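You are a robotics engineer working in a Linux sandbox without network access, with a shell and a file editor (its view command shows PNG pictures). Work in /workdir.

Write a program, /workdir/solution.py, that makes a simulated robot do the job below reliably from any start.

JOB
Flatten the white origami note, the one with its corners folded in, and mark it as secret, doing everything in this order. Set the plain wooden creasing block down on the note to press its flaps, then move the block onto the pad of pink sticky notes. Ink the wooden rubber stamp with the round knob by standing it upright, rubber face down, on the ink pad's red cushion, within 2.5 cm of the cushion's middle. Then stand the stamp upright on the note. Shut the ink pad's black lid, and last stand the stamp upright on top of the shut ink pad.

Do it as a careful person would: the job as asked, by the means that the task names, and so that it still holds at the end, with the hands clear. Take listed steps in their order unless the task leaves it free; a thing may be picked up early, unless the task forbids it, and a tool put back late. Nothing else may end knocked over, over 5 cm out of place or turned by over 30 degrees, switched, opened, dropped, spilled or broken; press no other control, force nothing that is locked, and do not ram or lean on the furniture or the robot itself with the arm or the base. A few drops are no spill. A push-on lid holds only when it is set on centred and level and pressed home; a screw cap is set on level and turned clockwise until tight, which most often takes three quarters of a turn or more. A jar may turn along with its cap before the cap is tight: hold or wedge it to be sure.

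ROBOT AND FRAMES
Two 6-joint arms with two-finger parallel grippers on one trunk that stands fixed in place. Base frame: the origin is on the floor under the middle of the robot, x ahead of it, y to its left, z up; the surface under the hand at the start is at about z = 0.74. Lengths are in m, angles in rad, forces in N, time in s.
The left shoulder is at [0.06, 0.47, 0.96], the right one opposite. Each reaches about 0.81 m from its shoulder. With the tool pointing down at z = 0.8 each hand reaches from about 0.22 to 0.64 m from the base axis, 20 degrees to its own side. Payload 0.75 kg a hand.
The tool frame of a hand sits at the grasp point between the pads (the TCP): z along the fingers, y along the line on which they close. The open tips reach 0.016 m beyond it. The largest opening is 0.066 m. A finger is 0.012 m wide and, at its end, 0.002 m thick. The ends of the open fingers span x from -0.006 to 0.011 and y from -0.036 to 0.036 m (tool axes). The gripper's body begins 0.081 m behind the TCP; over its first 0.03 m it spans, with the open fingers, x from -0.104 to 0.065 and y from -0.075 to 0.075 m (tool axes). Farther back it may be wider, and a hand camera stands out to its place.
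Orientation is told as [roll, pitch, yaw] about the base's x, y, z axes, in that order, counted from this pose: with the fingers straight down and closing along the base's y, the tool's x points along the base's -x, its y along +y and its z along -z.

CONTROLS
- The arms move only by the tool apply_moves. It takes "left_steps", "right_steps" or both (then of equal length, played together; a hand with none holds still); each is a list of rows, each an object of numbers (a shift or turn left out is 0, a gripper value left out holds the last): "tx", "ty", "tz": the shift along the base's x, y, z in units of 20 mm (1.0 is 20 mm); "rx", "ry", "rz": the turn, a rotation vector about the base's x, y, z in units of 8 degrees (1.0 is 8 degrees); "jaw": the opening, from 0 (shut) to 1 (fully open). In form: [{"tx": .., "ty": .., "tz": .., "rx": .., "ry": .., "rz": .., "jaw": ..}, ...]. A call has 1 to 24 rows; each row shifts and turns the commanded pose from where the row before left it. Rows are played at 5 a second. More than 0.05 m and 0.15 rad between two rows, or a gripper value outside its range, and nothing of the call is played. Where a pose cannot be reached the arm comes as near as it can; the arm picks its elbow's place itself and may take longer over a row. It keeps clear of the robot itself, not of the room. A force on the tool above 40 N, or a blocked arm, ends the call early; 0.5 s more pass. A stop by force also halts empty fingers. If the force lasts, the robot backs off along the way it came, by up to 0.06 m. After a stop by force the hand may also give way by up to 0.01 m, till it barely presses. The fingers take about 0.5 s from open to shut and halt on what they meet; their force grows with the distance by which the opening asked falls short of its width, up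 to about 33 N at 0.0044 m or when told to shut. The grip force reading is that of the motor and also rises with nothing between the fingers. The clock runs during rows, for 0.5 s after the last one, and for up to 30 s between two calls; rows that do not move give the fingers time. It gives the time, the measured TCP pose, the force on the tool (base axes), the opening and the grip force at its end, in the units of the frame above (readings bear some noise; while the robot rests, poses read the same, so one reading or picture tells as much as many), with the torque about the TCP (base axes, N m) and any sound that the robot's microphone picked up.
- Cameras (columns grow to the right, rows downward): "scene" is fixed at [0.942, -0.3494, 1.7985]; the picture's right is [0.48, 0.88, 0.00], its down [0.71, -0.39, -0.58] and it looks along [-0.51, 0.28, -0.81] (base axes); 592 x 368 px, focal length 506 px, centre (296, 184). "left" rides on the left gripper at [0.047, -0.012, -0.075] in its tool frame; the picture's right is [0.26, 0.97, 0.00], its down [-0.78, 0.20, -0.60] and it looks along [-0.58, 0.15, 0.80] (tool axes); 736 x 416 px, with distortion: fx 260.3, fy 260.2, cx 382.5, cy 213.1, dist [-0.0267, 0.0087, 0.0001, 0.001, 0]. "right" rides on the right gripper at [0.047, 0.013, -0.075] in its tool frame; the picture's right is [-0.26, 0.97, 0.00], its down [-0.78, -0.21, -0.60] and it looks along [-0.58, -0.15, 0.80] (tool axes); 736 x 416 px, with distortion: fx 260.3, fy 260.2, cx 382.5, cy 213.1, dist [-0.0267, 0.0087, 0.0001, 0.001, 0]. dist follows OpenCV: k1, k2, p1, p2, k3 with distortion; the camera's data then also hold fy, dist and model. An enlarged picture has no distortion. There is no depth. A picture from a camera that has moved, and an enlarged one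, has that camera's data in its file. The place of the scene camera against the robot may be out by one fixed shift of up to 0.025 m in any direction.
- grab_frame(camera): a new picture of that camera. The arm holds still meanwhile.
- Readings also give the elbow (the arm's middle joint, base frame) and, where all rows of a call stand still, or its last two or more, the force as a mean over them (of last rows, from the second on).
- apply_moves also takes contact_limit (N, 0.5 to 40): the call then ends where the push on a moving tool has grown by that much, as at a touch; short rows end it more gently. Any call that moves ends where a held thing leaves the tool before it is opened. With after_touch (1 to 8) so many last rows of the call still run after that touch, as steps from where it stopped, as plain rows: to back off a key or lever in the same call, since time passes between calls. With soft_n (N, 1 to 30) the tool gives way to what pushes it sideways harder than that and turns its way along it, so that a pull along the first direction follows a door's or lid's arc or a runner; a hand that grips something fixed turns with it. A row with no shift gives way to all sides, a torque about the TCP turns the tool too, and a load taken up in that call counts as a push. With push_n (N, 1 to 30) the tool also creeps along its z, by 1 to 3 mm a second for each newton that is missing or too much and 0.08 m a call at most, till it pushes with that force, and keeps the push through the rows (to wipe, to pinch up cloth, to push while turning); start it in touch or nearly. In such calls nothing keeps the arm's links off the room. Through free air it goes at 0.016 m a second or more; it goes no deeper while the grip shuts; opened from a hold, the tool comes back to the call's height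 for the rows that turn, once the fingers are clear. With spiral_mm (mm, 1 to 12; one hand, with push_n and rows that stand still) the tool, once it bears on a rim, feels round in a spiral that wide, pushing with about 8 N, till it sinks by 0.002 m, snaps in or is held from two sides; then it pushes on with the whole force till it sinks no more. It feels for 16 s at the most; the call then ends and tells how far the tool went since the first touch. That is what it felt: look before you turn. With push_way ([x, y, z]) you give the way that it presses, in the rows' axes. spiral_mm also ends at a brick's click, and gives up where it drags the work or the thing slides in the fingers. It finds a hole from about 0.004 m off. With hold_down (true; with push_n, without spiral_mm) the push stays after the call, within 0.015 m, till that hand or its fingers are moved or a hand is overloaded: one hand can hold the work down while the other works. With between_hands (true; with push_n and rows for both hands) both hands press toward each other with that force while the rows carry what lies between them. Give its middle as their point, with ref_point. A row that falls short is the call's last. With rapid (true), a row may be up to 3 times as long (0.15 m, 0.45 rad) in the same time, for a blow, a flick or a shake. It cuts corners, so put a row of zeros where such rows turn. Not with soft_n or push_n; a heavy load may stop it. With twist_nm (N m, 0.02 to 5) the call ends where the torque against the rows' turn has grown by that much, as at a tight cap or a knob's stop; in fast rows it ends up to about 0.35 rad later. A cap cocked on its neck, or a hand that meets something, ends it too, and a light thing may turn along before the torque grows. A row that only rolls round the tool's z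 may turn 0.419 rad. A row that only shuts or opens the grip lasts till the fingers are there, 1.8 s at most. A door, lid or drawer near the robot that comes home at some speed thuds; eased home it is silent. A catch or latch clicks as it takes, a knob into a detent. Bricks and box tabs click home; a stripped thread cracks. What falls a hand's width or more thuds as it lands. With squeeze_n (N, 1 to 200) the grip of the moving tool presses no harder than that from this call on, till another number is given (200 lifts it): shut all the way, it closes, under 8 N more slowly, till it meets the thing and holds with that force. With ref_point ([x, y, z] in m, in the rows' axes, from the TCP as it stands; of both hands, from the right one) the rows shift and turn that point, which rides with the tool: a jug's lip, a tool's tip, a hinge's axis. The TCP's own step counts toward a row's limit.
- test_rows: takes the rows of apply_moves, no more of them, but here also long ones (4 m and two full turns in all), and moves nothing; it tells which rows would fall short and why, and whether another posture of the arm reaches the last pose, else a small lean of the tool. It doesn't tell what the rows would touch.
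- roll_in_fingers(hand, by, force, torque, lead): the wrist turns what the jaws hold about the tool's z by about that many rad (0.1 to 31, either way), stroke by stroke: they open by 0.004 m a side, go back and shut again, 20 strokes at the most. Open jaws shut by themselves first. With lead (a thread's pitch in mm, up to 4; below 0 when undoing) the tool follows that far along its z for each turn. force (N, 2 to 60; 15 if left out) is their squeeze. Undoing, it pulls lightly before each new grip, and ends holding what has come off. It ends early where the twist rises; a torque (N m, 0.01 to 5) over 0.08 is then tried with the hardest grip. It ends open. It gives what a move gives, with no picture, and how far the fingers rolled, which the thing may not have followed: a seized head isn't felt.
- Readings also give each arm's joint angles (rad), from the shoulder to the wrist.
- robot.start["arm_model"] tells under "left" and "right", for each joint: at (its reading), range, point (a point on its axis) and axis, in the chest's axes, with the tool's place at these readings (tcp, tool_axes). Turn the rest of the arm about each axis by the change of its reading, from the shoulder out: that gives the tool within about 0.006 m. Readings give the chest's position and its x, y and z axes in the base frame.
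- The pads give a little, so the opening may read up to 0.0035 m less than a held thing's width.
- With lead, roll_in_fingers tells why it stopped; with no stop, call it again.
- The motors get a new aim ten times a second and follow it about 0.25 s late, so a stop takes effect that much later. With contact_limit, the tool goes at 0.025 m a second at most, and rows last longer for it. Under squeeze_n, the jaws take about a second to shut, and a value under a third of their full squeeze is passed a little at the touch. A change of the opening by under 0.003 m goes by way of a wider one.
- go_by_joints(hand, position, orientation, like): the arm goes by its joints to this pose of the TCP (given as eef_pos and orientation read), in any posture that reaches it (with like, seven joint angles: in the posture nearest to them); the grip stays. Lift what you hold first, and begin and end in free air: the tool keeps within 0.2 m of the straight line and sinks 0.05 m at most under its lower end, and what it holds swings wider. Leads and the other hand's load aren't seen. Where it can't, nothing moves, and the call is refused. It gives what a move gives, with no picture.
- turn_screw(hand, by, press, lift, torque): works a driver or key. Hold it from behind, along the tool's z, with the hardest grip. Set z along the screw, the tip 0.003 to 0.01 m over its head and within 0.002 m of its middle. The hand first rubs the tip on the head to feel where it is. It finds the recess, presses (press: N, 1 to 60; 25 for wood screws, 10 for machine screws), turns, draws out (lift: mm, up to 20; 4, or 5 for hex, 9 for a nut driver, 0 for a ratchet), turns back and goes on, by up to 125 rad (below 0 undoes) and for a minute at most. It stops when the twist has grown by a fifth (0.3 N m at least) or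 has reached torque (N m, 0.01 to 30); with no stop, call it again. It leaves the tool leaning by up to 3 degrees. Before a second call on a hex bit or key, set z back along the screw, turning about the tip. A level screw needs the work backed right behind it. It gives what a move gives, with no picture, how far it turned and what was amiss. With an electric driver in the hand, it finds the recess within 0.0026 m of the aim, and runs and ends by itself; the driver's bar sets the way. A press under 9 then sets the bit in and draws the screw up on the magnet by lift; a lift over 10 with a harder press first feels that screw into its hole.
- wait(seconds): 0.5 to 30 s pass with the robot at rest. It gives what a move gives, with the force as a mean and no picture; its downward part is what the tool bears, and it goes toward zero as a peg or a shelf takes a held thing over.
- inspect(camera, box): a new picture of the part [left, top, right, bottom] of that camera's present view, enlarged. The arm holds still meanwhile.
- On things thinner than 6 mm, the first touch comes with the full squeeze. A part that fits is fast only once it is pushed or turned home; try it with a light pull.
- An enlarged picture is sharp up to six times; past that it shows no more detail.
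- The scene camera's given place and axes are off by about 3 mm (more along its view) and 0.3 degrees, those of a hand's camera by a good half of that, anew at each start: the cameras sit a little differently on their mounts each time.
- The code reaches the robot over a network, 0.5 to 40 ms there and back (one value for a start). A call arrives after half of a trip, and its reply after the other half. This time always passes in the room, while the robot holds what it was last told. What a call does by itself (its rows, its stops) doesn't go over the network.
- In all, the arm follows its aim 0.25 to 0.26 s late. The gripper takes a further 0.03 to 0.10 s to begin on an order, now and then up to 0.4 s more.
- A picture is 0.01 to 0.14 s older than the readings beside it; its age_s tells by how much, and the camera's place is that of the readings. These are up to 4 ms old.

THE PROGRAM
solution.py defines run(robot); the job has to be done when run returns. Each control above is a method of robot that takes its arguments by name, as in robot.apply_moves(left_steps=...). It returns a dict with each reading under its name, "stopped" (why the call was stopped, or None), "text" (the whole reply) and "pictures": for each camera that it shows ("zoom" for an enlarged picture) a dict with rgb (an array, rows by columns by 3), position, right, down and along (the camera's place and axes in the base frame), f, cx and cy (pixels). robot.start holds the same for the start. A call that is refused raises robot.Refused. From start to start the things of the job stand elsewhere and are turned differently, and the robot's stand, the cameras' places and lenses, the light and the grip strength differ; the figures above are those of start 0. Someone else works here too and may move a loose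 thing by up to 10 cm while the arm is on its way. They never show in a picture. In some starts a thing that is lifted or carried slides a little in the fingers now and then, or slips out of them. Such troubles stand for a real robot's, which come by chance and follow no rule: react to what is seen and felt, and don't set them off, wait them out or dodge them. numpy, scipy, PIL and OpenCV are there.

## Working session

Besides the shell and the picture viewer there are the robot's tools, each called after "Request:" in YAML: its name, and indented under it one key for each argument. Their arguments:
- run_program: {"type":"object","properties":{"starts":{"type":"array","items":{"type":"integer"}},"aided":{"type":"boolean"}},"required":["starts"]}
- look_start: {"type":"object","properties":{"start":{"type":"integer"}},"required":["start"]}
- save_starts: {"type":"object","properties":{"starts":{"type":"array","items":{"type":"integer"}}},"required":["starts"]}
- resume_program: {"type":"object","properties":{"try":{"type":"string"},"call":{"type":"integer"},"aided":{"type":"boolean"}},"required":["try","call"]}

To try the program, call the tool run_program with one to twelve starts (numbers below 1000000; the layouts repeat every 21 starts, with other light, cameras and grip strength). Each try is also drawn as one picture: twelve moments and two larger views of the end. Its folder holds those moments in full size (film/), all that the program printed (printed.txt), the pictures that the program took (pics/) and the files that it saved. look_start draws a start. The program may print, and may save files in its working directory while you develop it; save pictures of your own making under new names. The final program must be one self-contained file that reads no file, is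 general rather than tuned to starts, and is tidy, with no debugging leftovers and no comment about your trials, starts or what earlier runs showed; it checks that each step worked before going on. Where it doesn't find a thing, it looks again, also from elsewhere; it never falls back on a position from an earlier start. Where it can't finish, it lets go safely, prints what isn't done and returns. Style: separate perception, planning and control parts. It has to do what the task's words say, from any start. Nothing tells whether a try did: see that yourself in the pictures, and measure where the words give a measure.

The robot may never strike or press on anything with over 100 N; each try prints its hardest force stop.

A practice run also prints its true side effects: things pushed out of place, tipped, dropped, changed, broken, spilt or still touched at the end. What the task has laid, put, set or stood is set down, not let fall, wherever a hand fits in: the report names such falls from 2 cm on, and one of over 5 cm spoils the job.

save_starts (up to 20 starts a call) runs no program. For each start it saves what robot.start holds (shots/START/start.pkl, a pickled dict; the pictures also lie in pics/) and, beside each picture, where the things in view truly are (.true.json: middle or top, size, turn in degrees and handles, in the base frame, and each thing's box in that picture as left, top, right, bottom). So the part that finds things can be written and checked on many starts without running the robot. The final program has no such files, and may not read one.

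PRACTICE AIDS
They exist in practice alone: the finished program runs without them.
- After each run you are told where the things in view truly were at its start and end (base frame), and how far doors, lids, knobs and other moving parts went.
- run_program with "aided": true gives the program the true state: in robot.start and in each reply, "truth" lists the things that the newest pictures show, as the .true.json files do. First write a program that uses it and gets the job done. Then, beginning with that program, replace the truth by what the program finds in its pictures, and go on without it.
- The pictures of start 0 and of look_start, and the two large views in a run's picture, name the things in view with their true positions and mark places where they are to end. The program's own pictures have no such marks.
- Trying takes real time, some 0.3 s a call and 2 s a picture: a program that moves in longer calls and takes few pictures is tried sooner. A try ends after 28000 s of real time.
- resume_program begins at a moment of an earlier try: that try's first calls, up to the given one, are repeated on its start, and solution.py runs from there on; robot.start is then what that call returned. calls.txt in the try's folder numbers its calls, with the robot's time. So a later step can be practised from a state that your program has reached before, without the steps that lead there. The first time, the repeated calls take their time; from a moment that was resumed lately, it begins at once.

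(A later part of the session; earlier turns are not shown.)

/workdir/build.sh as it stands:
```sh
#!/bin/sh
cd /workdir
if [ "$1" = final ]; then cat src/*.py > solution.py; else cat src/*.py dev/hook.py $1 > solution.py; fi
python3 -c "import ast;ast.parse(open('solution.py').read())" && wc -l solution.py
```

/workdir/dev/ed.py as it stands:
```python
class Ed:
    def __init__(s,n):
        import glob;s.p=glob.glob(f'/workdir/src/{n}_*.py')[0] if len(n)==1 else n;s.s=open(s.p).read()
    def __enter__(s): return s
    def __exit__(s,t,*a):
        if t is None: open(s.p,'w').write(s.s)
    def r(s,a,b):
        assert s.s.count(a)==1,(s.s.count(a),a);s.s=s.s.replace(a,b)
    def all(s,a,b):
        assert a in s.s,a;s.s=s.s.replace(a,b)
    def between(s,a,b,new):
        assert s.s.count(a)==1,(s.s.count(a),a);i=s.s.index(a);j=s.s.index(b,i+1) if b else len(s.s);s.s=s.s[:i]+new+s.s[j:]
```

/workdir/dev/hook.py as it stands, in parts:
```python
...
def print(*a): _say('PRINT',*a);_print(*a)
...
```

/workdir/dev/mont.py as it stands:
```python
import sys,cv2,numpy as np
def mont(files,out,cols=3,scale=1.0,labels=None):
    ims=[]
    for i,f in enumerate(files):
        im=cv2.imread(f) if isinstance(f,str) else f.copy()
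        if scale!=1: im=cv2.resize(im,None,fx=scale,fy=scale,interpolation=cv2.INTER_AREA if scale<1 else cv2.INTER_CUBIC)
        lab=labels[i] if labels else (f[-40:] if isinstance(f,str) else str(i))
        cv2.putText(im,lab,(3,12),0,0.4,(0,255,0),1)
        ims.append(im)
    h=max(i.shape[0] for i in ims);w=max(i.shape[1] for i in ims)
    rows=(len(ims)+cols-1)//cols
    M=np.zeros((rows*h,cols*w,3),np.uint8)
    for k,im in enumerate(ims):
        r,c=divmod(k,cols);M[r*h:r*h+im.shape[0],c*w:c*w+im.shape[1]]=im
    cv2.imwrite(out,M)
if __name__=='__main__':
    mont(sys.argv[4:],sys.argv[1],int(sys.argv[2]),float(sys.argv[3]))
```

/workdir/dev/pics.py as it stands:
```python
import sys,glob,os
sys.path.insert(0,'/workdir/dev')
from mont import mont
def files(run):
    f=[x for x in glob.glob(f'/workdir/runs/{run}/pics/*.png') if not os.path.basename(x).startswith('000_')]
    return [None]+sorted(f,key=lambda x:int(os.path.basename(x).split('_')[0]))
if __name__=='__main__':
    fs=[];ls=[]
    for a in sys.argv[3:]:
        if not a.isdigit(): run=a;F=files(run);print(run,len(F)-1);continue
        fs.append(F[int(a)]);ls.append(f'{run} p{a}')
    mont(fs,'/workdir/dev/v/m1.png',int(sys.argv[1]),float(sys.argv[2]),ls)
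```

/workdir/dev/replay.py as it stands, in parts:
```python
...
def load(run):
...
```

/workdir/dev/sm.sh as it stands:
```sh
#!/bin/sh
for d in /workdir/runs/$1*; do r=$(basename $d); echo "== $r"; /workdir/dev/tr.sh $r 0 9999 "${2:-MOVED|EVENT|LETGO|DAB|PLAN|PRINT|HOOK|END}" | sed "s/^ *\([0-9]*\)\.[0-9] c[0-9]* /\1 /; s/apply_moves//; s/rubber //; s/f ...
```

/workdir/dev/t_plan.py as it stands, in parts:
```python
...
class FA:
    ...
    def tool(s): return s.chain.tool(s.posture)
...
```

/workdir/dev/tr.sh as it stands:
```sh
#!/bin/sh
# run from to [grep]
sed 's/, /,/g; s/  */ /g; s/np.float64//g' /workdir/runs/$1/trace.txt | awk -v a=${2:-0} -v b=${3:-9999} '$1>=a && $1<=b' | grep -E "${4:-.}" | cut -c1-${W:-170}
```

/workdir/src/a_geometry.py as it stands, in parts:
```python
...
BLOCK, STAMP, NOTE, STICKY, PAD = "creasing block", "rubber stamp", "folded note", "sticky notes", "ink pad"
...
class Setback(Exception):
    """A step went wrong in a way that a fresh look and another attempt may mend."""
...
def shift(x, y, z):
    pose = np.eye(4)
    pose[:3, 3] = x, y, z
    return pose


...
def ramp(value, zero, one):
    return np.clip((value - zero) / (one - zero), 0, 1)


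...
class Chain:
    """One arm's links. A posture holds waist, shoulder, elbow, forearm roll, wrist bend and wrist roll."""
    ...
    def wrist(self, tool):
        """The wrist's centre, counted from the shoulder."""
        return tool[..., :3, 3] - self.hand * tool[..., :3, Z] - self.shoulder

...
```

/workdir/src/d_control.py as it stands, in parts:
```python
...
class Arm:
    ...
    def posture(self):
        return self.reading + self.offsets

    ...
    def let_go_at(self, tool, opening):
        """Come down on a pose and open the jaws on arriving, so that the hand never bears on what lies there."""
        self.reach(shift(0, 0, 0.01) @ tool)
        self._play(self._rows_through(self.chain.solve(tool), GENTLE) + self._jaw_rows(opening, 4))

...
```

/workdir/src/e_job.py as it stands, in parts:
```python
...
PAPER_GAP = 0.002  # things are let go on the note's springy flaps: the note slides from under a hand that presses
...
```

```bash
cd /workdir; dev/sm.sh 023 'MOVED|EVENT|LETGO|DAB|PLAN|PRINT|HOOK|GLIMPSE'
```

```text
== 023_start52
47 p18 block -> note right 1.3 tilt 20|72 p30 GLIMPSE ('note','right') 0.37|75 p30 LETGO  [(-0.6,6)]|83 p34 block -> sticky right 1.7 tilt 30 side -1|127 p43 stamp -> pad right 0.5 tilt 20|160 p59 stamp -> note right 0.7 tilt 20|186 p66 DAB  [(-10.9,1)]|187 p69 LETGO  [(6.3,1)]|217 p76 thud|224 p80 stamp -> pad right 0.6 tilt 20|
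== 023_start56
41 p19 block -> note right 0.1 tilt 10|65 p26 LETGO  [(1,11)]|73 p30 block -> sticky left 0.8 tilt 30 side 1|100 p34 MOVED block [16,64,-34] |100 p34 EVENT [] stopped in row 11 (left hand): the held thing left the tool; the commande|100 p34 ! the left arm was stopped: stopped in row 11 (left hand): the held thing left the|102 p41 block -> sticky left 0.2 tilt 10|145 p50 stamp -> pad right 5.6 tilt 51 side 12|181 p63 stamp -> note left 0.7 tilt 30|208 p72 DAB  [(-8.6,2)]|210 p75 DAB  [(-13.9,1)]|213 p78 DAB  [(-16.6,1)]|215 p83 DAB  [(-21.4,2)]|216 p83 MOVED note [-5,3.5] |218 p86 DAB  [(-24.7,1)]|221 p89 DAB  [(-28.9,1)]|222 p89 MOVED note [-7,4] |222 p94 LETGO  [(7,1)]|255 p107 stamp -> pad left 0.2 tilt 20|
== 023_start58
42 p19 block -> note right 0 tilt 0|63 p26 LETGO  [(4.1,8)]|71 p32 block -> sticky right 2.4 tilt 40|108 p45 stamp -> pad right 5.8 tilt 41 side -12|141 p58 stamp -> note left 2.8 tilt 40|166 p67 DAB  [(-11.5,1)]|169 p72 DAB  [(-17,2)]|174 p77 DAB  [(-21.5,3)]|177 p82 DAB  [(-26.1,3)]|178 p82 MOVED note [-3.5,4.5] |180 p87 DAB  [(-29.7,3)]|181 p87 MOVED note [-3,4] |183 p92 DAB  [(-32.9,3)]|186 p97 DAB  [(-39.6,4)]|187 p97 MOVED note [-1.5,4] |190 p102 DAB  [(-42.7,3)]|191 p107 LETGO  [(2.2,2)]|229 p122 stamp -> pad left 1.9 tilt 40|245 p125 MOVED note [16,-2.6] |
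== 023_start59
43 p24 block -> note right 1.2 tilt 20|67 p31 LETGO  [(1.8,5)]|75 p35 block -> sticky left 0.6 tilt 20|116 p44 stamp -> pad right 4 tilt 50|154 p57 stamp -> note left 3 tilt 32 side 12|180 p67 DAB  [(-6.7,3)]|183 p72 DAB  [(-11.6,3)]|185 p77 DAB  [(-15.2,2)]|188 p82 DAB  [(-18.8,3)]|191 p87 DAB  [(-23.6,4)]|193 p92 DAB  [(-27.1,2)]|194 p97 LETGO  [(9.4,0)]|219 p108 thud|225 p112 stamp -> pad left 1 tilt 30|235 p115 MOVED note [5.5,7] |
== 023_start60
38 p17 block -> note right 0 tilt 0|67 p24 LETGO  [(4.2,4)]|75 p28 block -> sticky right 1.2 tilt 30|116 p39 stamp -> pad right 1.8 tilt 40|150 p50 stamp -> note right 2 tilt 40|174 p59 DAB  [(-8.3,4)]|177 p62 DAB  [(-13.7,4)]|180 p65 DAB  [(-16.7,4)]|181 p65 MOVED note [-3,-5.5] |183 p68 DAB  [(-21,5)]|185 p71 DAB  [(-25.5,3)]|186 p74 LETGO  [(7.2,2)]|191 p74 MOVED stamp [7,2,-18] |222 p89 stamp -> pad right 2 tilt 40|
== 023_start61
42 p17 block -> note right 0.2 tilt 20|68 p27 LETGO  [(-2.9,11)]|76 p31 block -> sticky left 0.9 tilt 30 side 1|121 p42 stamp -> pad right 1.5 tilt 30|160 p55 stamp -> note right 2.5 tilt 23 side 12|166 p57 EVENT [] stopped in row 3 (right hand): the force on the tool passed its limit at |166 p57 ! the right arm was stopped: stopped in row 3 (right hand): the force on the tool |168 p58 stamp -> note right 2.7 tilt 23 side 12|170 p58 EVENT [] stopped in row 2 (right hand): the force on the tool passed its limit at |170 p58 ! the right arm was stopped: stopped in row 2 (right hand): the force on the tool |170 p59 stamp -> note left 2.7 tilt 32 side 12|199 p68 DAB  [(-6.8,3)]|200 p73 DAB  [(-7,2)]|203 p78 DAB  [(-12.8,3)]|206 p83 DAB  [(-19.1,3)]|208 p88 DAB  [(-19.6,4)]|209 p88 MOVED note [-2.5,3] |211 p93 DAB  [(-26.1,3)]|213 p98 DAB  [(-30.2,3)]|214 p103 LETGO  [(9.9,2)]|237 p114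 thud|244 p118 stamp -> pad left 0.6 tilt 30|
== 023_start62
40 p18 block -> note right 0.3 tilt 20|63 p25 LETGO  [(1.2,5)]|71 p29 block -> sticky left 2.1 tilt 40|111 p39 stamp -> pad right 10.6 tilt 51 side -12|152 p54 stamp -> note left 4.2 tilt 40|178 p63 DAB  [(-5.7,2)]|181 p68 DAB  [(-10.6,3)]|183 p71 DAB  [(-14.7,3)]|187 p74 DAB  [(-19.3,3)]|190 p79 DAB  [(-22.8,3)]|191 p79 MOVED note [-4,2.5] |192 p82 DAB  [(-25.8,4)]|196 p85 DAB  [(-31.4,4)]|197 p85 MOVED note [12,8.5] |197 p88 LETGO  [(8.9,3)]|224 p104 thud|230 p108 stamp -> pad left 2.1 tilt 40|
```

```bash
cd /workdir; dev/tr.sh 023_start61 150 172 | cut -c1-150; cd dev; python3 pics.py 3 0.65 023_start61 53 55 56 57 58 59
```

```text
 150.1 c110 p50 mv r by [0.0,-0.0,-3.0] miss [-0.4,-0.4,-1.2] 0.2 z 67.9 F [2.9,2.6,4.8] op 24.8
 151.0 c111 p50 mv r by [-0.0,0.0,-3.0] miss [0.0,-0.1,0.1] 0.1 z 65.0 F [-0.5,-0.2,5.2] op 24.8
 151.9 c112 p50 mv r by [0.0,-0.0,-3.0] miss [0.9,0.6,2.5] 0.3 z 64.5 F [-5.5,-9.4,7.4] op 24.8
 152.9 c113 p50 mv r by [0.0,0.0,-3.0] miss [0.6,0.8,3.7] 0.4 z 65.2 F [-0.9,-1.9,8.0] op 24.8
 153.6 c114 p50 borne at [-0.2,2.9,-4.6]
 156.6 c115 p50 jaw r 0.056 -> 55.8 0.1 drift [-0.0,0.2,0.5]
 157.9 c116 p50 mv r by [-0.0,-0.0,55.0] miss [-1.5,-2.5,-4.1] 0.6 z 115.9 F [-2.2,-3.3,-9.0] op 55.8
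 159.2 c117 p50 jaw r 0.066 -> 65.8 0.1 drift [-0.7,0.6,2.1]
 160.7 c119 p51 track (51,'right') stamp 1.02 (s0.96 f0.90 v0.64) err [4.1,-7.7,-2.5] yaw -0 lean 0/0 
 160.7 c120 p52 track (52,'right') k pad 0.61 (s0.94 f0.57 v0.25) err [2.2,-8.0,-1.3] yaw -1 lean 0/0 UNSURE
 160.7 c122 p54 track (54,'sceneZ') k pad 0.95 (s0.89 f0.84 v0.74) err [6.4,-5.6,-0.0] yaw -0 lean 0/0 
 160.7 c122 p54 track (52,'right') k pad 0.65 (s0.93 f0.56 v0.26) err [2.0,-7.8,-1.1] yaw -1 lean 0/0 UNSURE
 160.7 c123 p55 PLAN rubber stamp -> folded note right cost 2.5 tilt 23 side 12 x0 
 162.9 c124 p55 mv r by [-4.8,-7.7,1.5] miss [0.5,1.7,1.1] 0.6 z 121.1 F [-19.4,-20.6,-0.1] op 65.8
 162.9 c125 p56 track (56,'right') stamp 1.00 (s0.94 f0.62 v0.99) err [4.7,-7.9,-1.6] yaw -1 lean 0/0 
 164.2 c126 p56 mv r by [6.6,8.1,-18.0] miss [-0.9,-1.7,-1.3] 0.6 z 101.8 F [-24.8,-25.7,0.0] op 65.8
 164.2 c127 p57 track (57,'right') stamp 0.79 (s0.72 f0.67 v0.99) err [6.0,-7.5,-2.1] yaw -3 lean 0/0 
 165.4 c128 p57 jaw r 0.056 -> 55.8 0.1 drift [1.7,-0.7,-0.7]
 166.6 c129 p57 EVENT [] stopped in row 3 (right hand): the force on the tool passed its limit at 40 N (the readings are from after the stop); the com
 166.6 c129 p57 PRINT Trying again,as the right arm was stopped: stopped in row 3 (right hand): the force on the tool passed its limit at 40 N (the re
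 168.8 c130 p57 jaw r 0.066 -> 65.8 0.1 drift [0.2,-0.3,-0.6]
 168.8 c131 p58 PLAN rubber stamp -> folded note right cost 2.7 tilt 23 side 12 x0 
 170.6 c132 p58 EVENT [] stopped in row 2 (right hand): the force on the tool passed its limit at 40 N (the readings are from after the stop); the com
 170.6 c132 p58 PRINT Trying again,as the right arm was stopped: stopped in row 2 (right hand): the force on the tool passed its limit at 40 N (the re
 170.6 c133 p59 PLAN rubber stamp -> folded note left cost 2.7 tilt 32 side 12 x-0 
023_start61 138
```

View /workdir/dev/v/m1.png

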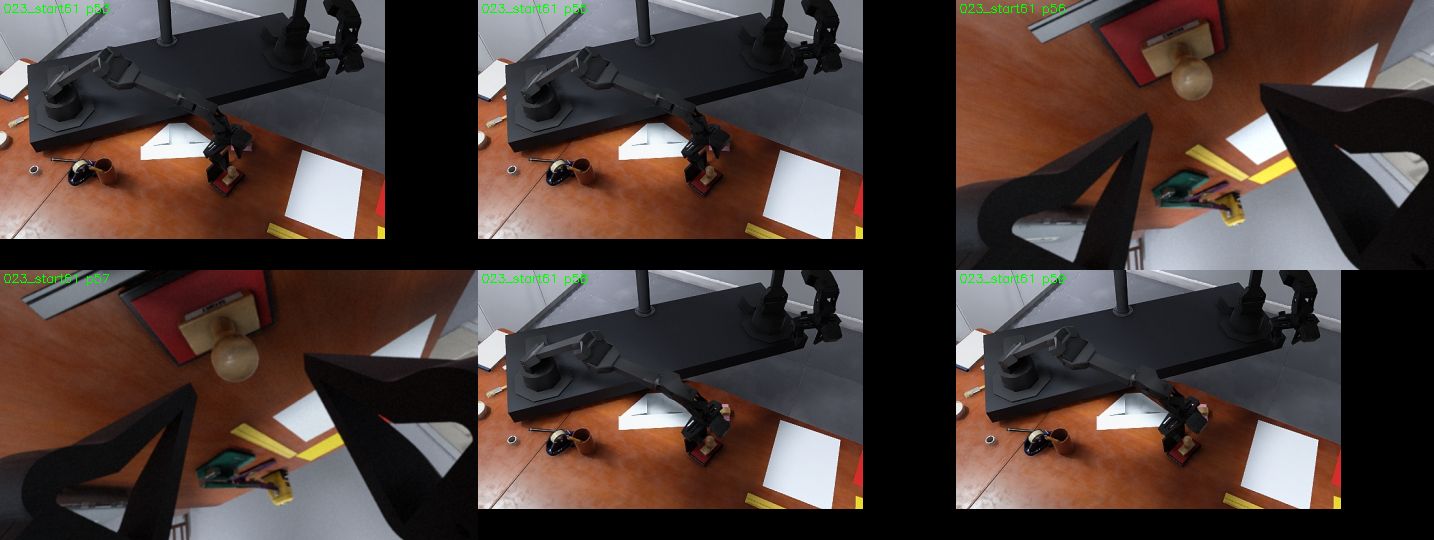

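```bash
cd /workdir/dev; cat > t_str.py <<'E'
from replay import *
import glob,os
rows=[]
for d in sorted(glob.glob('/workdir/runs/01[78]_*')+glob.glob('/workdir/runs/02[3-9]_*')):
    D=pickle.load(open(d+'/log.pkl','rb'));st=D['start']
    ch={s:Chain(st['arm_model'][s],np.array(st['chest position'])) for s in('left','right')}
    mx=0
    for e in D['log']:
        if e['kind']=='call' and e['control']=='apply_moves' and not e.get('ctx'):
            s='left' if 'left_steps' in e['args'] else 'right';c=ch[s];q=c.posture(e['reply'][s+'_joint angles'])
            k=norm(c.wrist(c.tool(q)))/(c.upper+c.fore);f=norm(e['reply'][s+'_contact_force']);rows.append((k,f,abs(q[4])));mx=max(mx,k)
            if f>27: print(os.path.basename(d),e['reply']['clock'],s,round(k,3),round(f),np.round(q,2))
R=np.array(rows)
for lo,hi in((0,.8),(.8,.88),(.88,.92),(.92,.94),(.94,.95),(.95,.96),(.96,.97),(.97,.98),(.98,.99),(.99,1)):
    m=(R[:,0]>lo)&(R[:,0]<=hi)
    if m.any(): print(lo,hi,m.sum(),np.round(np.percentile(R[m,1],[50,90,100])))
E
python3 t_str.py; cd ..; dev/sm.sh 023 CAL | cut -c1-200; for r in runs/023*; do grep -h CAL $r/trace.txt | cut -c1-150; done
```

```text
017_start1 214.4 left 0.934 28 [-0.48  0.96  0.93 -0.92  0.81  1.26]
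017_start1 217.2 left 0.944 32 [-0.49  0.99  0.87 -0.89  0.84  1.23]
017_start1 258.6 right 0.917 27 [ 0.71  0.87  1.02  0.23  0.74 -0.49]
017_start44 77.9 right 0.928 32 [ 1.    0.95  0.96  0.08  1.72 -0.26]
017_start44 171.1 right 0.905 28 [ 0.77  0.82  1.08  0.04  0.69 -0.35]
017_start44 172.3 right 0.928 28 [ 0.76  0.9   0.96  0.09  0.74 -0.48]
017_start45 84.2 left 0.927 28 [-1.01  1.07  0.96 -0.8   0.72  1.32]
017_start45 86.9 left 0.928 31 [-1.01  1.07  0.96 -0.79  0.73  1.3 ]
017_start45 88.8 left 0.925 28 [-1.    0.98  0.98 -0.75  0.79  1.26]
017_start45 131.6 right 0.903 30 [ 0.79  0.88  1.08  0.59  0.55 -0.86]
017_start45 149.7 right 0.914 27 [ 0.8   0.89  1.03  0.46  0.61 -0.71]
017_start47 231.0 right 0.919 29 [ 0.86  0.87  1.   -0.09  0.91  0.07]
017_start48 140.9 left 0.934 27 [-0.78  1.06  0.92 -0.96  0.43  1.23]
017_start48 142.2 left 0.934 28 [-0.78  1.06  0.93 -0.96  0.43  1.22]
017_start48 150.8 left 0.932 30 [-0.82  0.94  0.94  0.49  0.69 -0.76]
017_start48 193.7 left 0.929 28 [-0.92  1.03  0.96 -1.09  1.1   1.59]
017_start48 195.5 left 0.926 27 [-0.92  1.02  0.97 -1.09  1.1   1.6 ]
017_start48 197.3 left 0.929 28 [-0.92  1.03  0.95 -1.09  1.11  1.58]
017_start48 199.4 left 0.927 28 [-0.92  1.03  0.96 -1.09  1.1   1.59]
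017_start48 212.5 left 0.958 27 [-0.36  1.    0.78 -0.66  0.81  1.02]
017_start48 213.5 left 0.963 30 [-0.37  1.    0.74 -0.64  0.83  1.  ]
017_start49 93.8 left 0.935 31 [-1.09  1.1   0.92 -0.69  0.72  1.18]
017_start49 96.4 left 0.933 30 [-1.1   1.08  0.93 -0.68  0.72  1.17]
017_start49 137.3 right 0.947 27 [ 0.73  0.97  0.85  0.44  1.   -1.31]
018_start51 131.5 left 0.929 29 [-0.76  1.01  0.96 -0.56  0.64  0.99]
018_start54 204.3 left 0.947 27 [-1.11  1.13  0.85 -0.7   0.72  1.13]
018_start54 209.1 left 0.942 31 [-1.11  1.03  0.88 -0.66  0.76  1.07]
018_start55 125.0 left 0.909 28 [-1.17  0.99  1.06 -0.46  0.74 -2.18]
018_start55 273.0 left 0.925 29 [-0.61  0.86  0.98 -0.15  0.8   0.34]
018_start56 101.9 left 0.891 28 [-1.03  0.94  1.14 -0.61  0.82 -2.15]
018_start56 141.4 right 0.947 28 [ 1.    1.06  0.85 -0.68  0.43  1.16]
018_start56 180.6 left 0.894 30 [-1.04  0.83  1.12 -0.56  0.9   0.89]
018_start56 185.0 left 0.884 28 [-1.04  0.84  1.17 -0.59  0.83  0.91]
018_start56 245.6 left 0.925 29 [-0.54  0.86  0.98 -0.42  1.3   1.29]
018_start56 247.8 left 0.95 30 [-0.58  0.93  0.83 -0.29  1.42  1.18]
018_start57 135.5 right 0.949 28 [ 0.75  1.03  0.84  0.49  0.48 -0.57]
018_start57 160.6 left 0.928 27 [-0.73  0.87  0.96  0.11  0.89  0.34]
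018_start57 235.6 left 0.914 28 [-0.61  0.86  1.03 -0.37  0.88  0.98]
023_start52 126.1 right 0.919 27 [ 1.14  0.84  1.   -0.38  0.88 -2.24]
023_start56 168.3 right 0.952 29 [ 1.    1.07  0.82 -0.61  0.43  1.1 ]
023_start56 207.1 left 0.887 29 [-1.03  0.81  1.16 -0.59  0.89  0.93]
023_start56 210.8 left 0.874 27 [-1.02  0.82  1.21 -0.62  0.83  0.96]
023_start56 218.2 left 0.862 28 [-1.03  0.8   1.26 -0.62  0.79  0.96]
023_start56 266.5 left 0.888 28 [-1.12  0.86  1.15 -0.24  0.89  0.36]
023_start56 267.4 left 0.886 29 [-1.12  0.84  1.16 -0.24  0.88  0.35]
023_start56 268.7 left 0.883 29 [-1.12  0.84  1.18 -0.24  0.87  0.35]
023_start56 275.8 left 0.91 28 [-0.59  0.81  1.05 -0.27  1.19  0.92]
023_start58 126.8 right 0.954 31 [ 0.68  1.03  0.8   0.37  0.65 -0.82]
023_start58 139.7 right 0.952 29 [ 0.66  0.96  0.82  0.39  0.68 -0.85]
023_start58 150.9 left 0.957 31 [-0.7   1.01  0.78 -0.2   0.65  0.29]
023_start58 152.1 left 0.958 28 [-0.7   1.02  0.78 -0.19  0.65  0.28]
023_start58 163.3 left 0.942 29 [-1.14  0.98  0.88 -0.45  0.7   0.7 ]
023_start58 165.1 left 0.936 34 [-1.14  0.97  0.92 -0.46  0.65  0.67]
023_start58 169.3 left 0.922 31 [-1.14  0.97  0.99 -0.53  0.54  0.75]
023_start58 170.2 left 0.917 27 [-1.14  0.95  1.02 -0.51  0.52  0.72]
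023_start58 180.8 left 0.894 28 [-1.15  0.92  1.12 -0.61  0.38  0.8 ]
023_start58 183.6 left 0.886 27 [-1.16  0.91  1.16 -0.61  0.36  0.8 ]
023_start58 247.2 left 0.908 28 [-1.13  0.89  1.06 -0.61  0.65  0.95]
023_start59 67.6 right 0.932 30 [ 1.02  0.96  0.94 -0.07  1.65 -0.27]
023_start59 153.2 right 0.943 27 [ 0.75  1.    0.88  0.5   0.46 -0.62]
023_start59 164.2 left 0.948 28 [-0.58  0.96  0.85 -0.51  0.94  1.32]
023_start59 168.2 left 0.951 29 [-0.58  1.03  0.83 -0.54  0.91  1.39]
023_start59 171.1 left 0.952 32 [-0.58  1.02  0.82 -0.54  0.92  1.39]
023_start59 210.9 left 0.901 28 [-0.5   0.79  1.09 -0.23  0.74  0.35]
023_start60 127.9 right 0.9 29 [ 0.37  0.94  1.1   0.72  1.18 -1.81]
023_start60 153.8 right 0.935 30 [ 0.75  0.95  0.92 -0.21  0.6   0.26]
023_start60 154.9 right 0.938 30 [ 0.75  0.95  0.91 -0.21  0.61  0.26]
023_start60 158.0 right 0.938 31 [ 0.76  1.01  0.91 -0.28  0.54  0.37]
023_start60 163.4 right 0.937 27 [ 0.76  1.    0.91 -0.28  0.55  0.35]
023_start60 247.9 right 0.934 29 [ 0.78  0.96  0.93 -0.38  0.56  0.46]
023_start61 144.9 right 0.929 29 [ 0.91  0.9   0.96 -0.26  0.82  0.55]
023_start61 162.9 right 0.948 28 [0.84 0.9  0.84 0.07 1.   0.37]
023_start61 164.2 right 0.964 36 [0.84 0.99 0.74 0.08 1.04 0.38]
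023_start61 170.6 right 0.959 35 [0.84 0.94 0.77 0.06 1.03 0.42]
023_start61 179.0 left 0.951 30 [-0.65  0.95  0.83 -0.46  1.24  1.68]
023_start61 180.1 left 0.963 33 [-0.67  1.02  0.74 -0.49  1.26  1.67]
023_start61 181.1 left 0.964 33 [-0.67  1.02  0.74 -0.49  1.26  1.68]
023_start61 184.1 left 0.948 33 [-0.67  1.03  0.84 -0.51  1.13  1.71]
023_start62 89.0 left 0.928 29 [-0.92  1.08  0.96 -0.75  0.85  1.38]
023_start62 90.9 left 0.923 30 [-0.93  0.99  0.98 -0.7   0.89  1.32]
023_start62 161.2 left 0.933 27 [-0.61  0.92  0.94 -0.48  0.79  0.85]
023_start62 162.4 left 0.956 31 [-0.61  1.02  0.79 -0.47  0.83  0.83]
023_start62 214.6 left 0.954 31 [-0.89  0.98  0.81  0.14  0.7  -0.17]
023_start62 249.2 left 0.916 32 [-0.73  0.95  1.02  0.1   0.38 -0.24]
0 0.8 716 [10. 16. 21.]
0.8 0.88 431 [14. 23. 28.]
0.88 0.92 493 [18. 26. 32.]
0.92 0.94 159 [13. 29. 34.]
0.94 0.95 46 [13. 29. 33.]
0.95 0.96 44 [12. 31. 35.]
0.96 0.97 7 [30. 34. 36.]
== 023_start52
35 p13 CAL [0.88 0.85] {'left': [-0.8,-0,-0.1,1.3,-0.4,1.4],'right': [-0.8,0.1,-0.4,1,1.6,|
== 023_start56
31 p14 CAL [0.85 0.92] {'left': [-2.2,0.3,0.4,3.7,-4.2,7.6],'right': [-0.8,0.5,-0.9,0.3,2.|
== 023_start58
30 p14 CAL [0.87 0.9 ] {'left': [-0.9,-0.1,0.6,2.3,-0.5,-2.9],'right': [0.5,0.1,-0.4,-1.9,|
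== 023_start59
33 p19 CAL [0.85 0.91] {'left': [-0.8,0.6,-0.5,3.6,-0.1,-0.4],'right': [-0.4,0.3,-0.6,0.7,|
== 023_start60
29 p12 CAL [0.84 0.84] {'left': [-0.4,-0.2,0.5,1.1,0.2,2.8],'right': [-1.1,-0.4,0.9,2.8,-0|
== 023_start61
31 p12 CAL [0.81 0.83] {'left': [0.8,-0.1,-0.2,-3.7,-2.3,4.6],'right': [-0.9,0.3,0.1,0.6,-|
== 023_start62
29 p13 CAL [0.85 0.88] {'left': [0.5,-0.3,0.6,-2.4,-2.5,0.8],'right': [-1.7,0.3,-0.3,2.1,1|
  35.1 c23 p13 CAL [0.88 0.85] {'left': [-0.8, -0.0, -0.1, 1.3, -0.4, 1.4], 'right': [-0.8, 0.1, -0.4, 1.0, 1.6, 0.3]} [-4.7, -2.0, -4.8, -1.4, 2.1, 1
  31.3 c23 p14 CAL [0.85 0.92] {'left': [-2.2, 0.3, 0.4, 3.7, -4.2, 7.6], 'right': [-0.8, 0.5, -0.9, 0.3, 2.4, -0.5]} [-16.2, 2.5, -16.5, -0.2, 2.4, 1
  30.6 c23 p14 CAL [0.87 0.9 ] {'left': [-0.9, -0.1, 0.6, 2.3, -0.5, -2.9], 'right': [0.5, 0.1, -0.4, -1.9, 0.7, 0.3]} [-2.3, -2.7, -16.5, 0.1, 4.7, 4
  33.0 c28 p19 CAL [0.85 0.91] {'left': [-0.8, 0.6, -0.5, 3.6, -0.1, -0.4], 'right': [-0.4, 0.3, -0.6, 0.7, -0.4, -1.5]} [4.6, -4.6, -6.5, 3.8, -3.3, 
  29.1 c21 p12 CAL [0.84 0.84] {'left': [-0.4, -0.2, 0.5, 1.1, 0.2, 2.8], 'right': [-1.1, -0.4, 0.9, 2.8, -0.8, -1.0]} [14.2, -1.0, -10.3, 3.3, 2.0, 5
  31.1 c21 p12 CAL [0.81 0.83] {'left': [0.8, -0.1, -0.2, -3.7, -2.3, 4.6], 'right': [-0.9, 0.3, 0.1, 0.6, -1.0, -1.8]} [0.2, 4.2, -10.3, -0.1, 1.9, 4
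  29.2 c22 p13 CAL [0.85 0.88] {'left': [0.5, -0.3, 0.6, -2.4, -2.5, 0.8], 'right': [-1.7, 0.3, -0.3, 2.1, 1.3, -2.1]} [1.7, -3.6, -1.3, -0.5, 8.0, 8.
```

```bash
cd /workdir; cat > /tmp/e1.py <<'E'
import sys; sys.path.insert(0,'dev')
from ed import Ed
with Ed('c') as e:
    e.r('30 * ramp(stretch, 0.96, 0.99) ** 2','30 * ramp(stretch, 0.94, 0.99) ** 2')
with Ed('e') as e:
    e.r('np.arange(0.012, 0.041, 0.004)','np.arange(0.016, 0.06, 0.006)')
    e.r('''PAPER_GAP = 0.002  # things are let go on the note's springy flaps: the note slides from under a hand that presses
''','''PAPER_GAP = {BLOCK: 0.002, STAMP: -0.002}  # at which things are let go: the note slides from under a hand that presses
''')
    e.r('''            load.arm.let_go_at(shift(0, 0, PAPER_GAP) @ pose''','''            load.arm.let_go_at(shift(0, 0, PAPER_GAP[load.name]) @ pose''')
with Ed('d') as e:
    e.r('''raise Setback(f"the {self.side} arm was stopped: {reply['stopped']}")''','''raise Setback(f"a move was {reply['stopped'].partition(';')[0]}")''')
E
python3 /tmp/e1.py; ./build.sh; cat dev/t_plan.py | cut -c1-220
```

```text
1904 solution.py
from common import *
class FA:
    def __init__(s,ch): s.chain=ch;s.offsets=np.zeros(6);s.opening=0.06
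    @property
    def tool(s): return s.chain.tool(s.posture)
def world_of(s):
    st,T=shot(s)
    for s2 in (s+21,):
        if s2<40:
            for k,v in shot(s2)[1].items(): T.setdefault(k,v)
    w=World({n:true_pose(T[n]) for n in THINGS})
    foot=np.r_[T['pencil pot']['centre'][:2],0.74]
    w.clutter=[lathe(((0.03,0),(0.03,0.095)),12).moved(shift(*foot)),Convex([foot+[r*np.cos(a),r*np.sin(a),z] for a in np.radians(T['pencil pot']['yaw']+90+np.arange(-50,51,10)) for r,z in((.02,.095),(.028,.095),(.056,.1
    return st,w
def desc(g): return f'tilt{np.degrees(np.arccos(-g[2,2])):.0f}/side{np.degrees(np.arcsin(g[2,1])):.0f}'
def sim(s,w,st,verbose=True):
    C=chains(st);A={h:FA(C[h]) for h in C};P=Planner(w,A);eye=np.array(st['pictures']['scene']['position']);out=[]
    park={h:C[h].solve(P.parking(h,eye)) for h in C}
    for h in C: A[h].posture=park[h]
    def use(h):
        for o in C:
            if o!=h: A[o].posture=P.route(o,C[o].tool(park[o]))[-1]
    t0=time.time()
    try:
      for n,t,sc in [(BLOCK,NOTE,4),(BLOCK,STICKY,4),(STAMP,PAD,4),(STAMP,NOTE,40),(None,None,0),(STAMP,PAD,40)]:
        if n is None:
            h,tools=P.lid_stroke();use(h);A[h].opening=0;A[h].posture=P.route(h,at_height(tools[0],.13))[-1];A[h].opening=.06;w.lid_angle=0
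            out.append(f'lid {h[0]} {desc(tools[0])} hook{tools[0][:3,2]@w.poses[PAD][:3,1]:.1f} s{strain(A[h],tools).max():.1f}');continue
        for k in range(4):
            p=P.transfer(n,t,lambda x:np.ones(len(x)),sc,[]);h=p.side;use(h)
            A[h].posture=P.route(h,shift(0,0,.01)@hover_over(n,w.poses[n],p.grasp))[-1]
            A[h].posture=C[h].solve(hover_over(n,w.poses[n],p.grasp));w.poses[n]=A[h].tool@inv(p.grasp);A[h].opening=.03
            g=p.stopover if p.stopover is not None else P.goal(h,n,p.grasp,goals_on(w,n,t))
            r=P.route(h,hover_over(n,g,p.grasp),n);A[h].posture=r[-1];w.poses[n]=g;A[h].opening=.06
            hi=max(underside(n,x@inv(p.grasp)) for x in C[h].tool(r))-.74
            out.append(f"{n[-5]}>{'desk' if p.stopover is not None else t[-4:]} {h[0]} {p.cost:.1f} {desc(p.grasp)}{f' x{(p.grasp@[0,0,.008,1])[0]*1e3:.0f}' if n==BLOCK else ''} h{hi*100:.0f}".replace('/side-0','').repla
            if p.stopover is None: break
    except Setback as e: out.append('!!! '+str(e))
    if verbose or '!!!' in out[-1]: print(s,f'{time.time()-t0:.0f}s',' | '.join(out),flush=True)
if __name__=='__main__':
  for s in map(int,sys.argv[1:]) if sys.argv[1:] else range(21):
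    st,w=world_of(s);sim(s,w,st)
```

```bash
cd /workdir/dev; (python3 t_plan.py 0 1 2 3 4 5 6 7 8 9 10 > /tmp/p1.txt &  python3 t_plan.py 11 12 13 14 15 16 17 18 19 20 > /tmp/p2.txt; wait); cat /tmp/p1.txt /tmp/p2.txt | sed 's/ h[45]\b//g; s/tilt/t/g; s/side/s/g; s/ x-*0//g'
```

```text
0 7s b>note r 0.7 t20 | b>otes r 1.9 t30 h6 | s> pad r 3.3 t50 | s>note l 2.8 t32/s12 | lid l t30/s0 hook-0.4 s0.2 | s> pad l 1.1 t40
1 7s b>note r 3.0 t30 x16 | b>otes l 0.8 t30 | s> pad r 0.7 t30 | s>note r 0.8 t30 | lid l t50/s0 hook-0.2 s1.0 | s> pad r 0.8 t30
2 7s b>note r 4.7 t14/s-10 | b>otes l 0.8 t30 | s> pad r 1.1 t40 | s>note r 1.5 t32/s-12 h6 | lid l t40/s0 hook-0.5 s0.9 | s> pad r 1.2 t40 h6
3 7s b>note r 0.1 t10 | b>otes l 2.2 t40 | s> pad r 3.7 t41/s-12 | s>note r 2.0 t40 h6 | lid l t20/s0 hook-0.3 s0.1 | s> pad l 1.1 t40
4 9s b>note r 0.2 t0 h11 | b>otes l 0.8 t30 | s> pad r 2.2 t32/s12 | s>note l 0.7 t30 | lid l t20/s0 hook0.3 s0.5 | s> pad l 0.5 t30
5 9s b>note r 0.1 t0 | b>otes r 0.8 t30 h6 | s> pad r 1.3 t23/s-12 h11 | s>note r 1.4 t16/s-12 | lid r t30/s0 hook-0.4 s0.2 | s> pad r 0.6 t20
6 5s b>note r 1.9 t30 | b>otes l 0.8 t30 | s> pad l 4.3 t60 h6 | s>note l 3.8 t50 h6 | lid l t40/s0 hook0.0 s1.8 | s> pad l 1.4 t40
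7 10s b>note r 0.2 t0 | b>otes l 3.7 t40 x16 | s> pad r 2.2 t32/s-12 | s>note r 3.0 t40 | lid l t30/s0 hook-0.4 s0.3 | s> pad r 0.9 t30 h6
8 9s b>note r 3.9 t22/s-10 | b>otes r 0.2 t0 | s> pad l 0.9 t20 | s>note l 3.9 t40 | lid l t0/s0 hook0.0 s0.0 | s> pad l 2.0 t40
9 8s b>note r 0.2 t10 | b>otes l 0.8 t30 | s> pad l 1.8 t40 h6 | s>note l 1.0 t23/s12 | lid l t20/s0 hook-0.3 s0.1 | s> pad l 0.5 t20
10 8s b>note r 0.7 t20 | b>otes r 1.5 t30 h6 | s> pad r 0.6 t20 | s>note r 0.9 t20 | lid l t40/s0 hook-0.6 s1.3 | s> pad r 0.6 t20
11 9s b>note r 1.7 t30 | b>otes l 1.6 t30 | s> pad r 3.1 t40 h11 | s>note l 1.1 t30 | lid l t30/s0 hook0.1 s0.8 | s> pad l 0.9 t30
12 8s b>note r 0.0 t0 | b>otes l 3.6 t40 x-16 | s> pad r 1.3 t32/s-12 h6 | s>note r 1.5 t32/s-12 h6 | lid l t30/s0 hook-0.5 s0.7 | s> pad r 0.8 t30 h6
13 6s b>note r 2.3 t10 x-16 | b>otes l 1.6 t30 | s> pad r 1.2 t30 | s>note r 1.5 t32/s-12 | lid l t30/s0 hook0.0 s0.1 | s> pad l 1.2 t40
14 8s b>note r 0.2 t20 | b>otes l 0.8 t30 | s> pad r 5.6 t50 | s>note l 0.6 t30 | lid l t40/s0 hook0.2 s0.7 | s> pad l 0.5 t30
15 7s b>note r 0.1 t0 | b>otes l 0.6 t20 | s> pad r 5.3 t60 | s>note l 0.8 t30 | lid l t30/s0 hook-0.5 s0.3 | s> pad l 0.4 t30
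16 5s b>note r 0.0 t0 | b>otes r 2.3 t40 h6 | s> pad r 6.0 t41/s-12 | s>note l 2.8 t40 | lid r t40/s0 hook-0.2 s1.6 | s> pad r 2.2 t40 h6
17 7s b>note r 1.3 t20 | b>otes l 0.6 t20 | s> pad r 3.6 t50 | s>note l 2.8 t32/s12 | lid l t30/s0 hook-0.1 s0.2 | s> pad l 0.9 t30
18 8s b>note r 0.0 t0 | b>otes r 1.1 t30 h6 | s> pad r 1.9 t40 | s>note r 2.5 t40 | lid l t40/s0 hook-0.3 s1.1 | s> pad r 1.9 t40
19 11s b>note r 0.7 t10 | b>otes l 0.8 t30 | s> pad r 1.5 t30 | s>note r 2.1 t30 h11 | lid l t30/s0 hook-0.4 s0.1 | s> pad l 0.5 t30
20 8s b>note r 0.3 t20 | b>otes l 1.8 t40 | s>desk r 9.0 t30 | s> pad l 3.8 t50 | s>note l 4.8 t41/s-12 h6 | lid l t40/s0 hook0.1 s1.3 | s> pad l 1.9 t40
```

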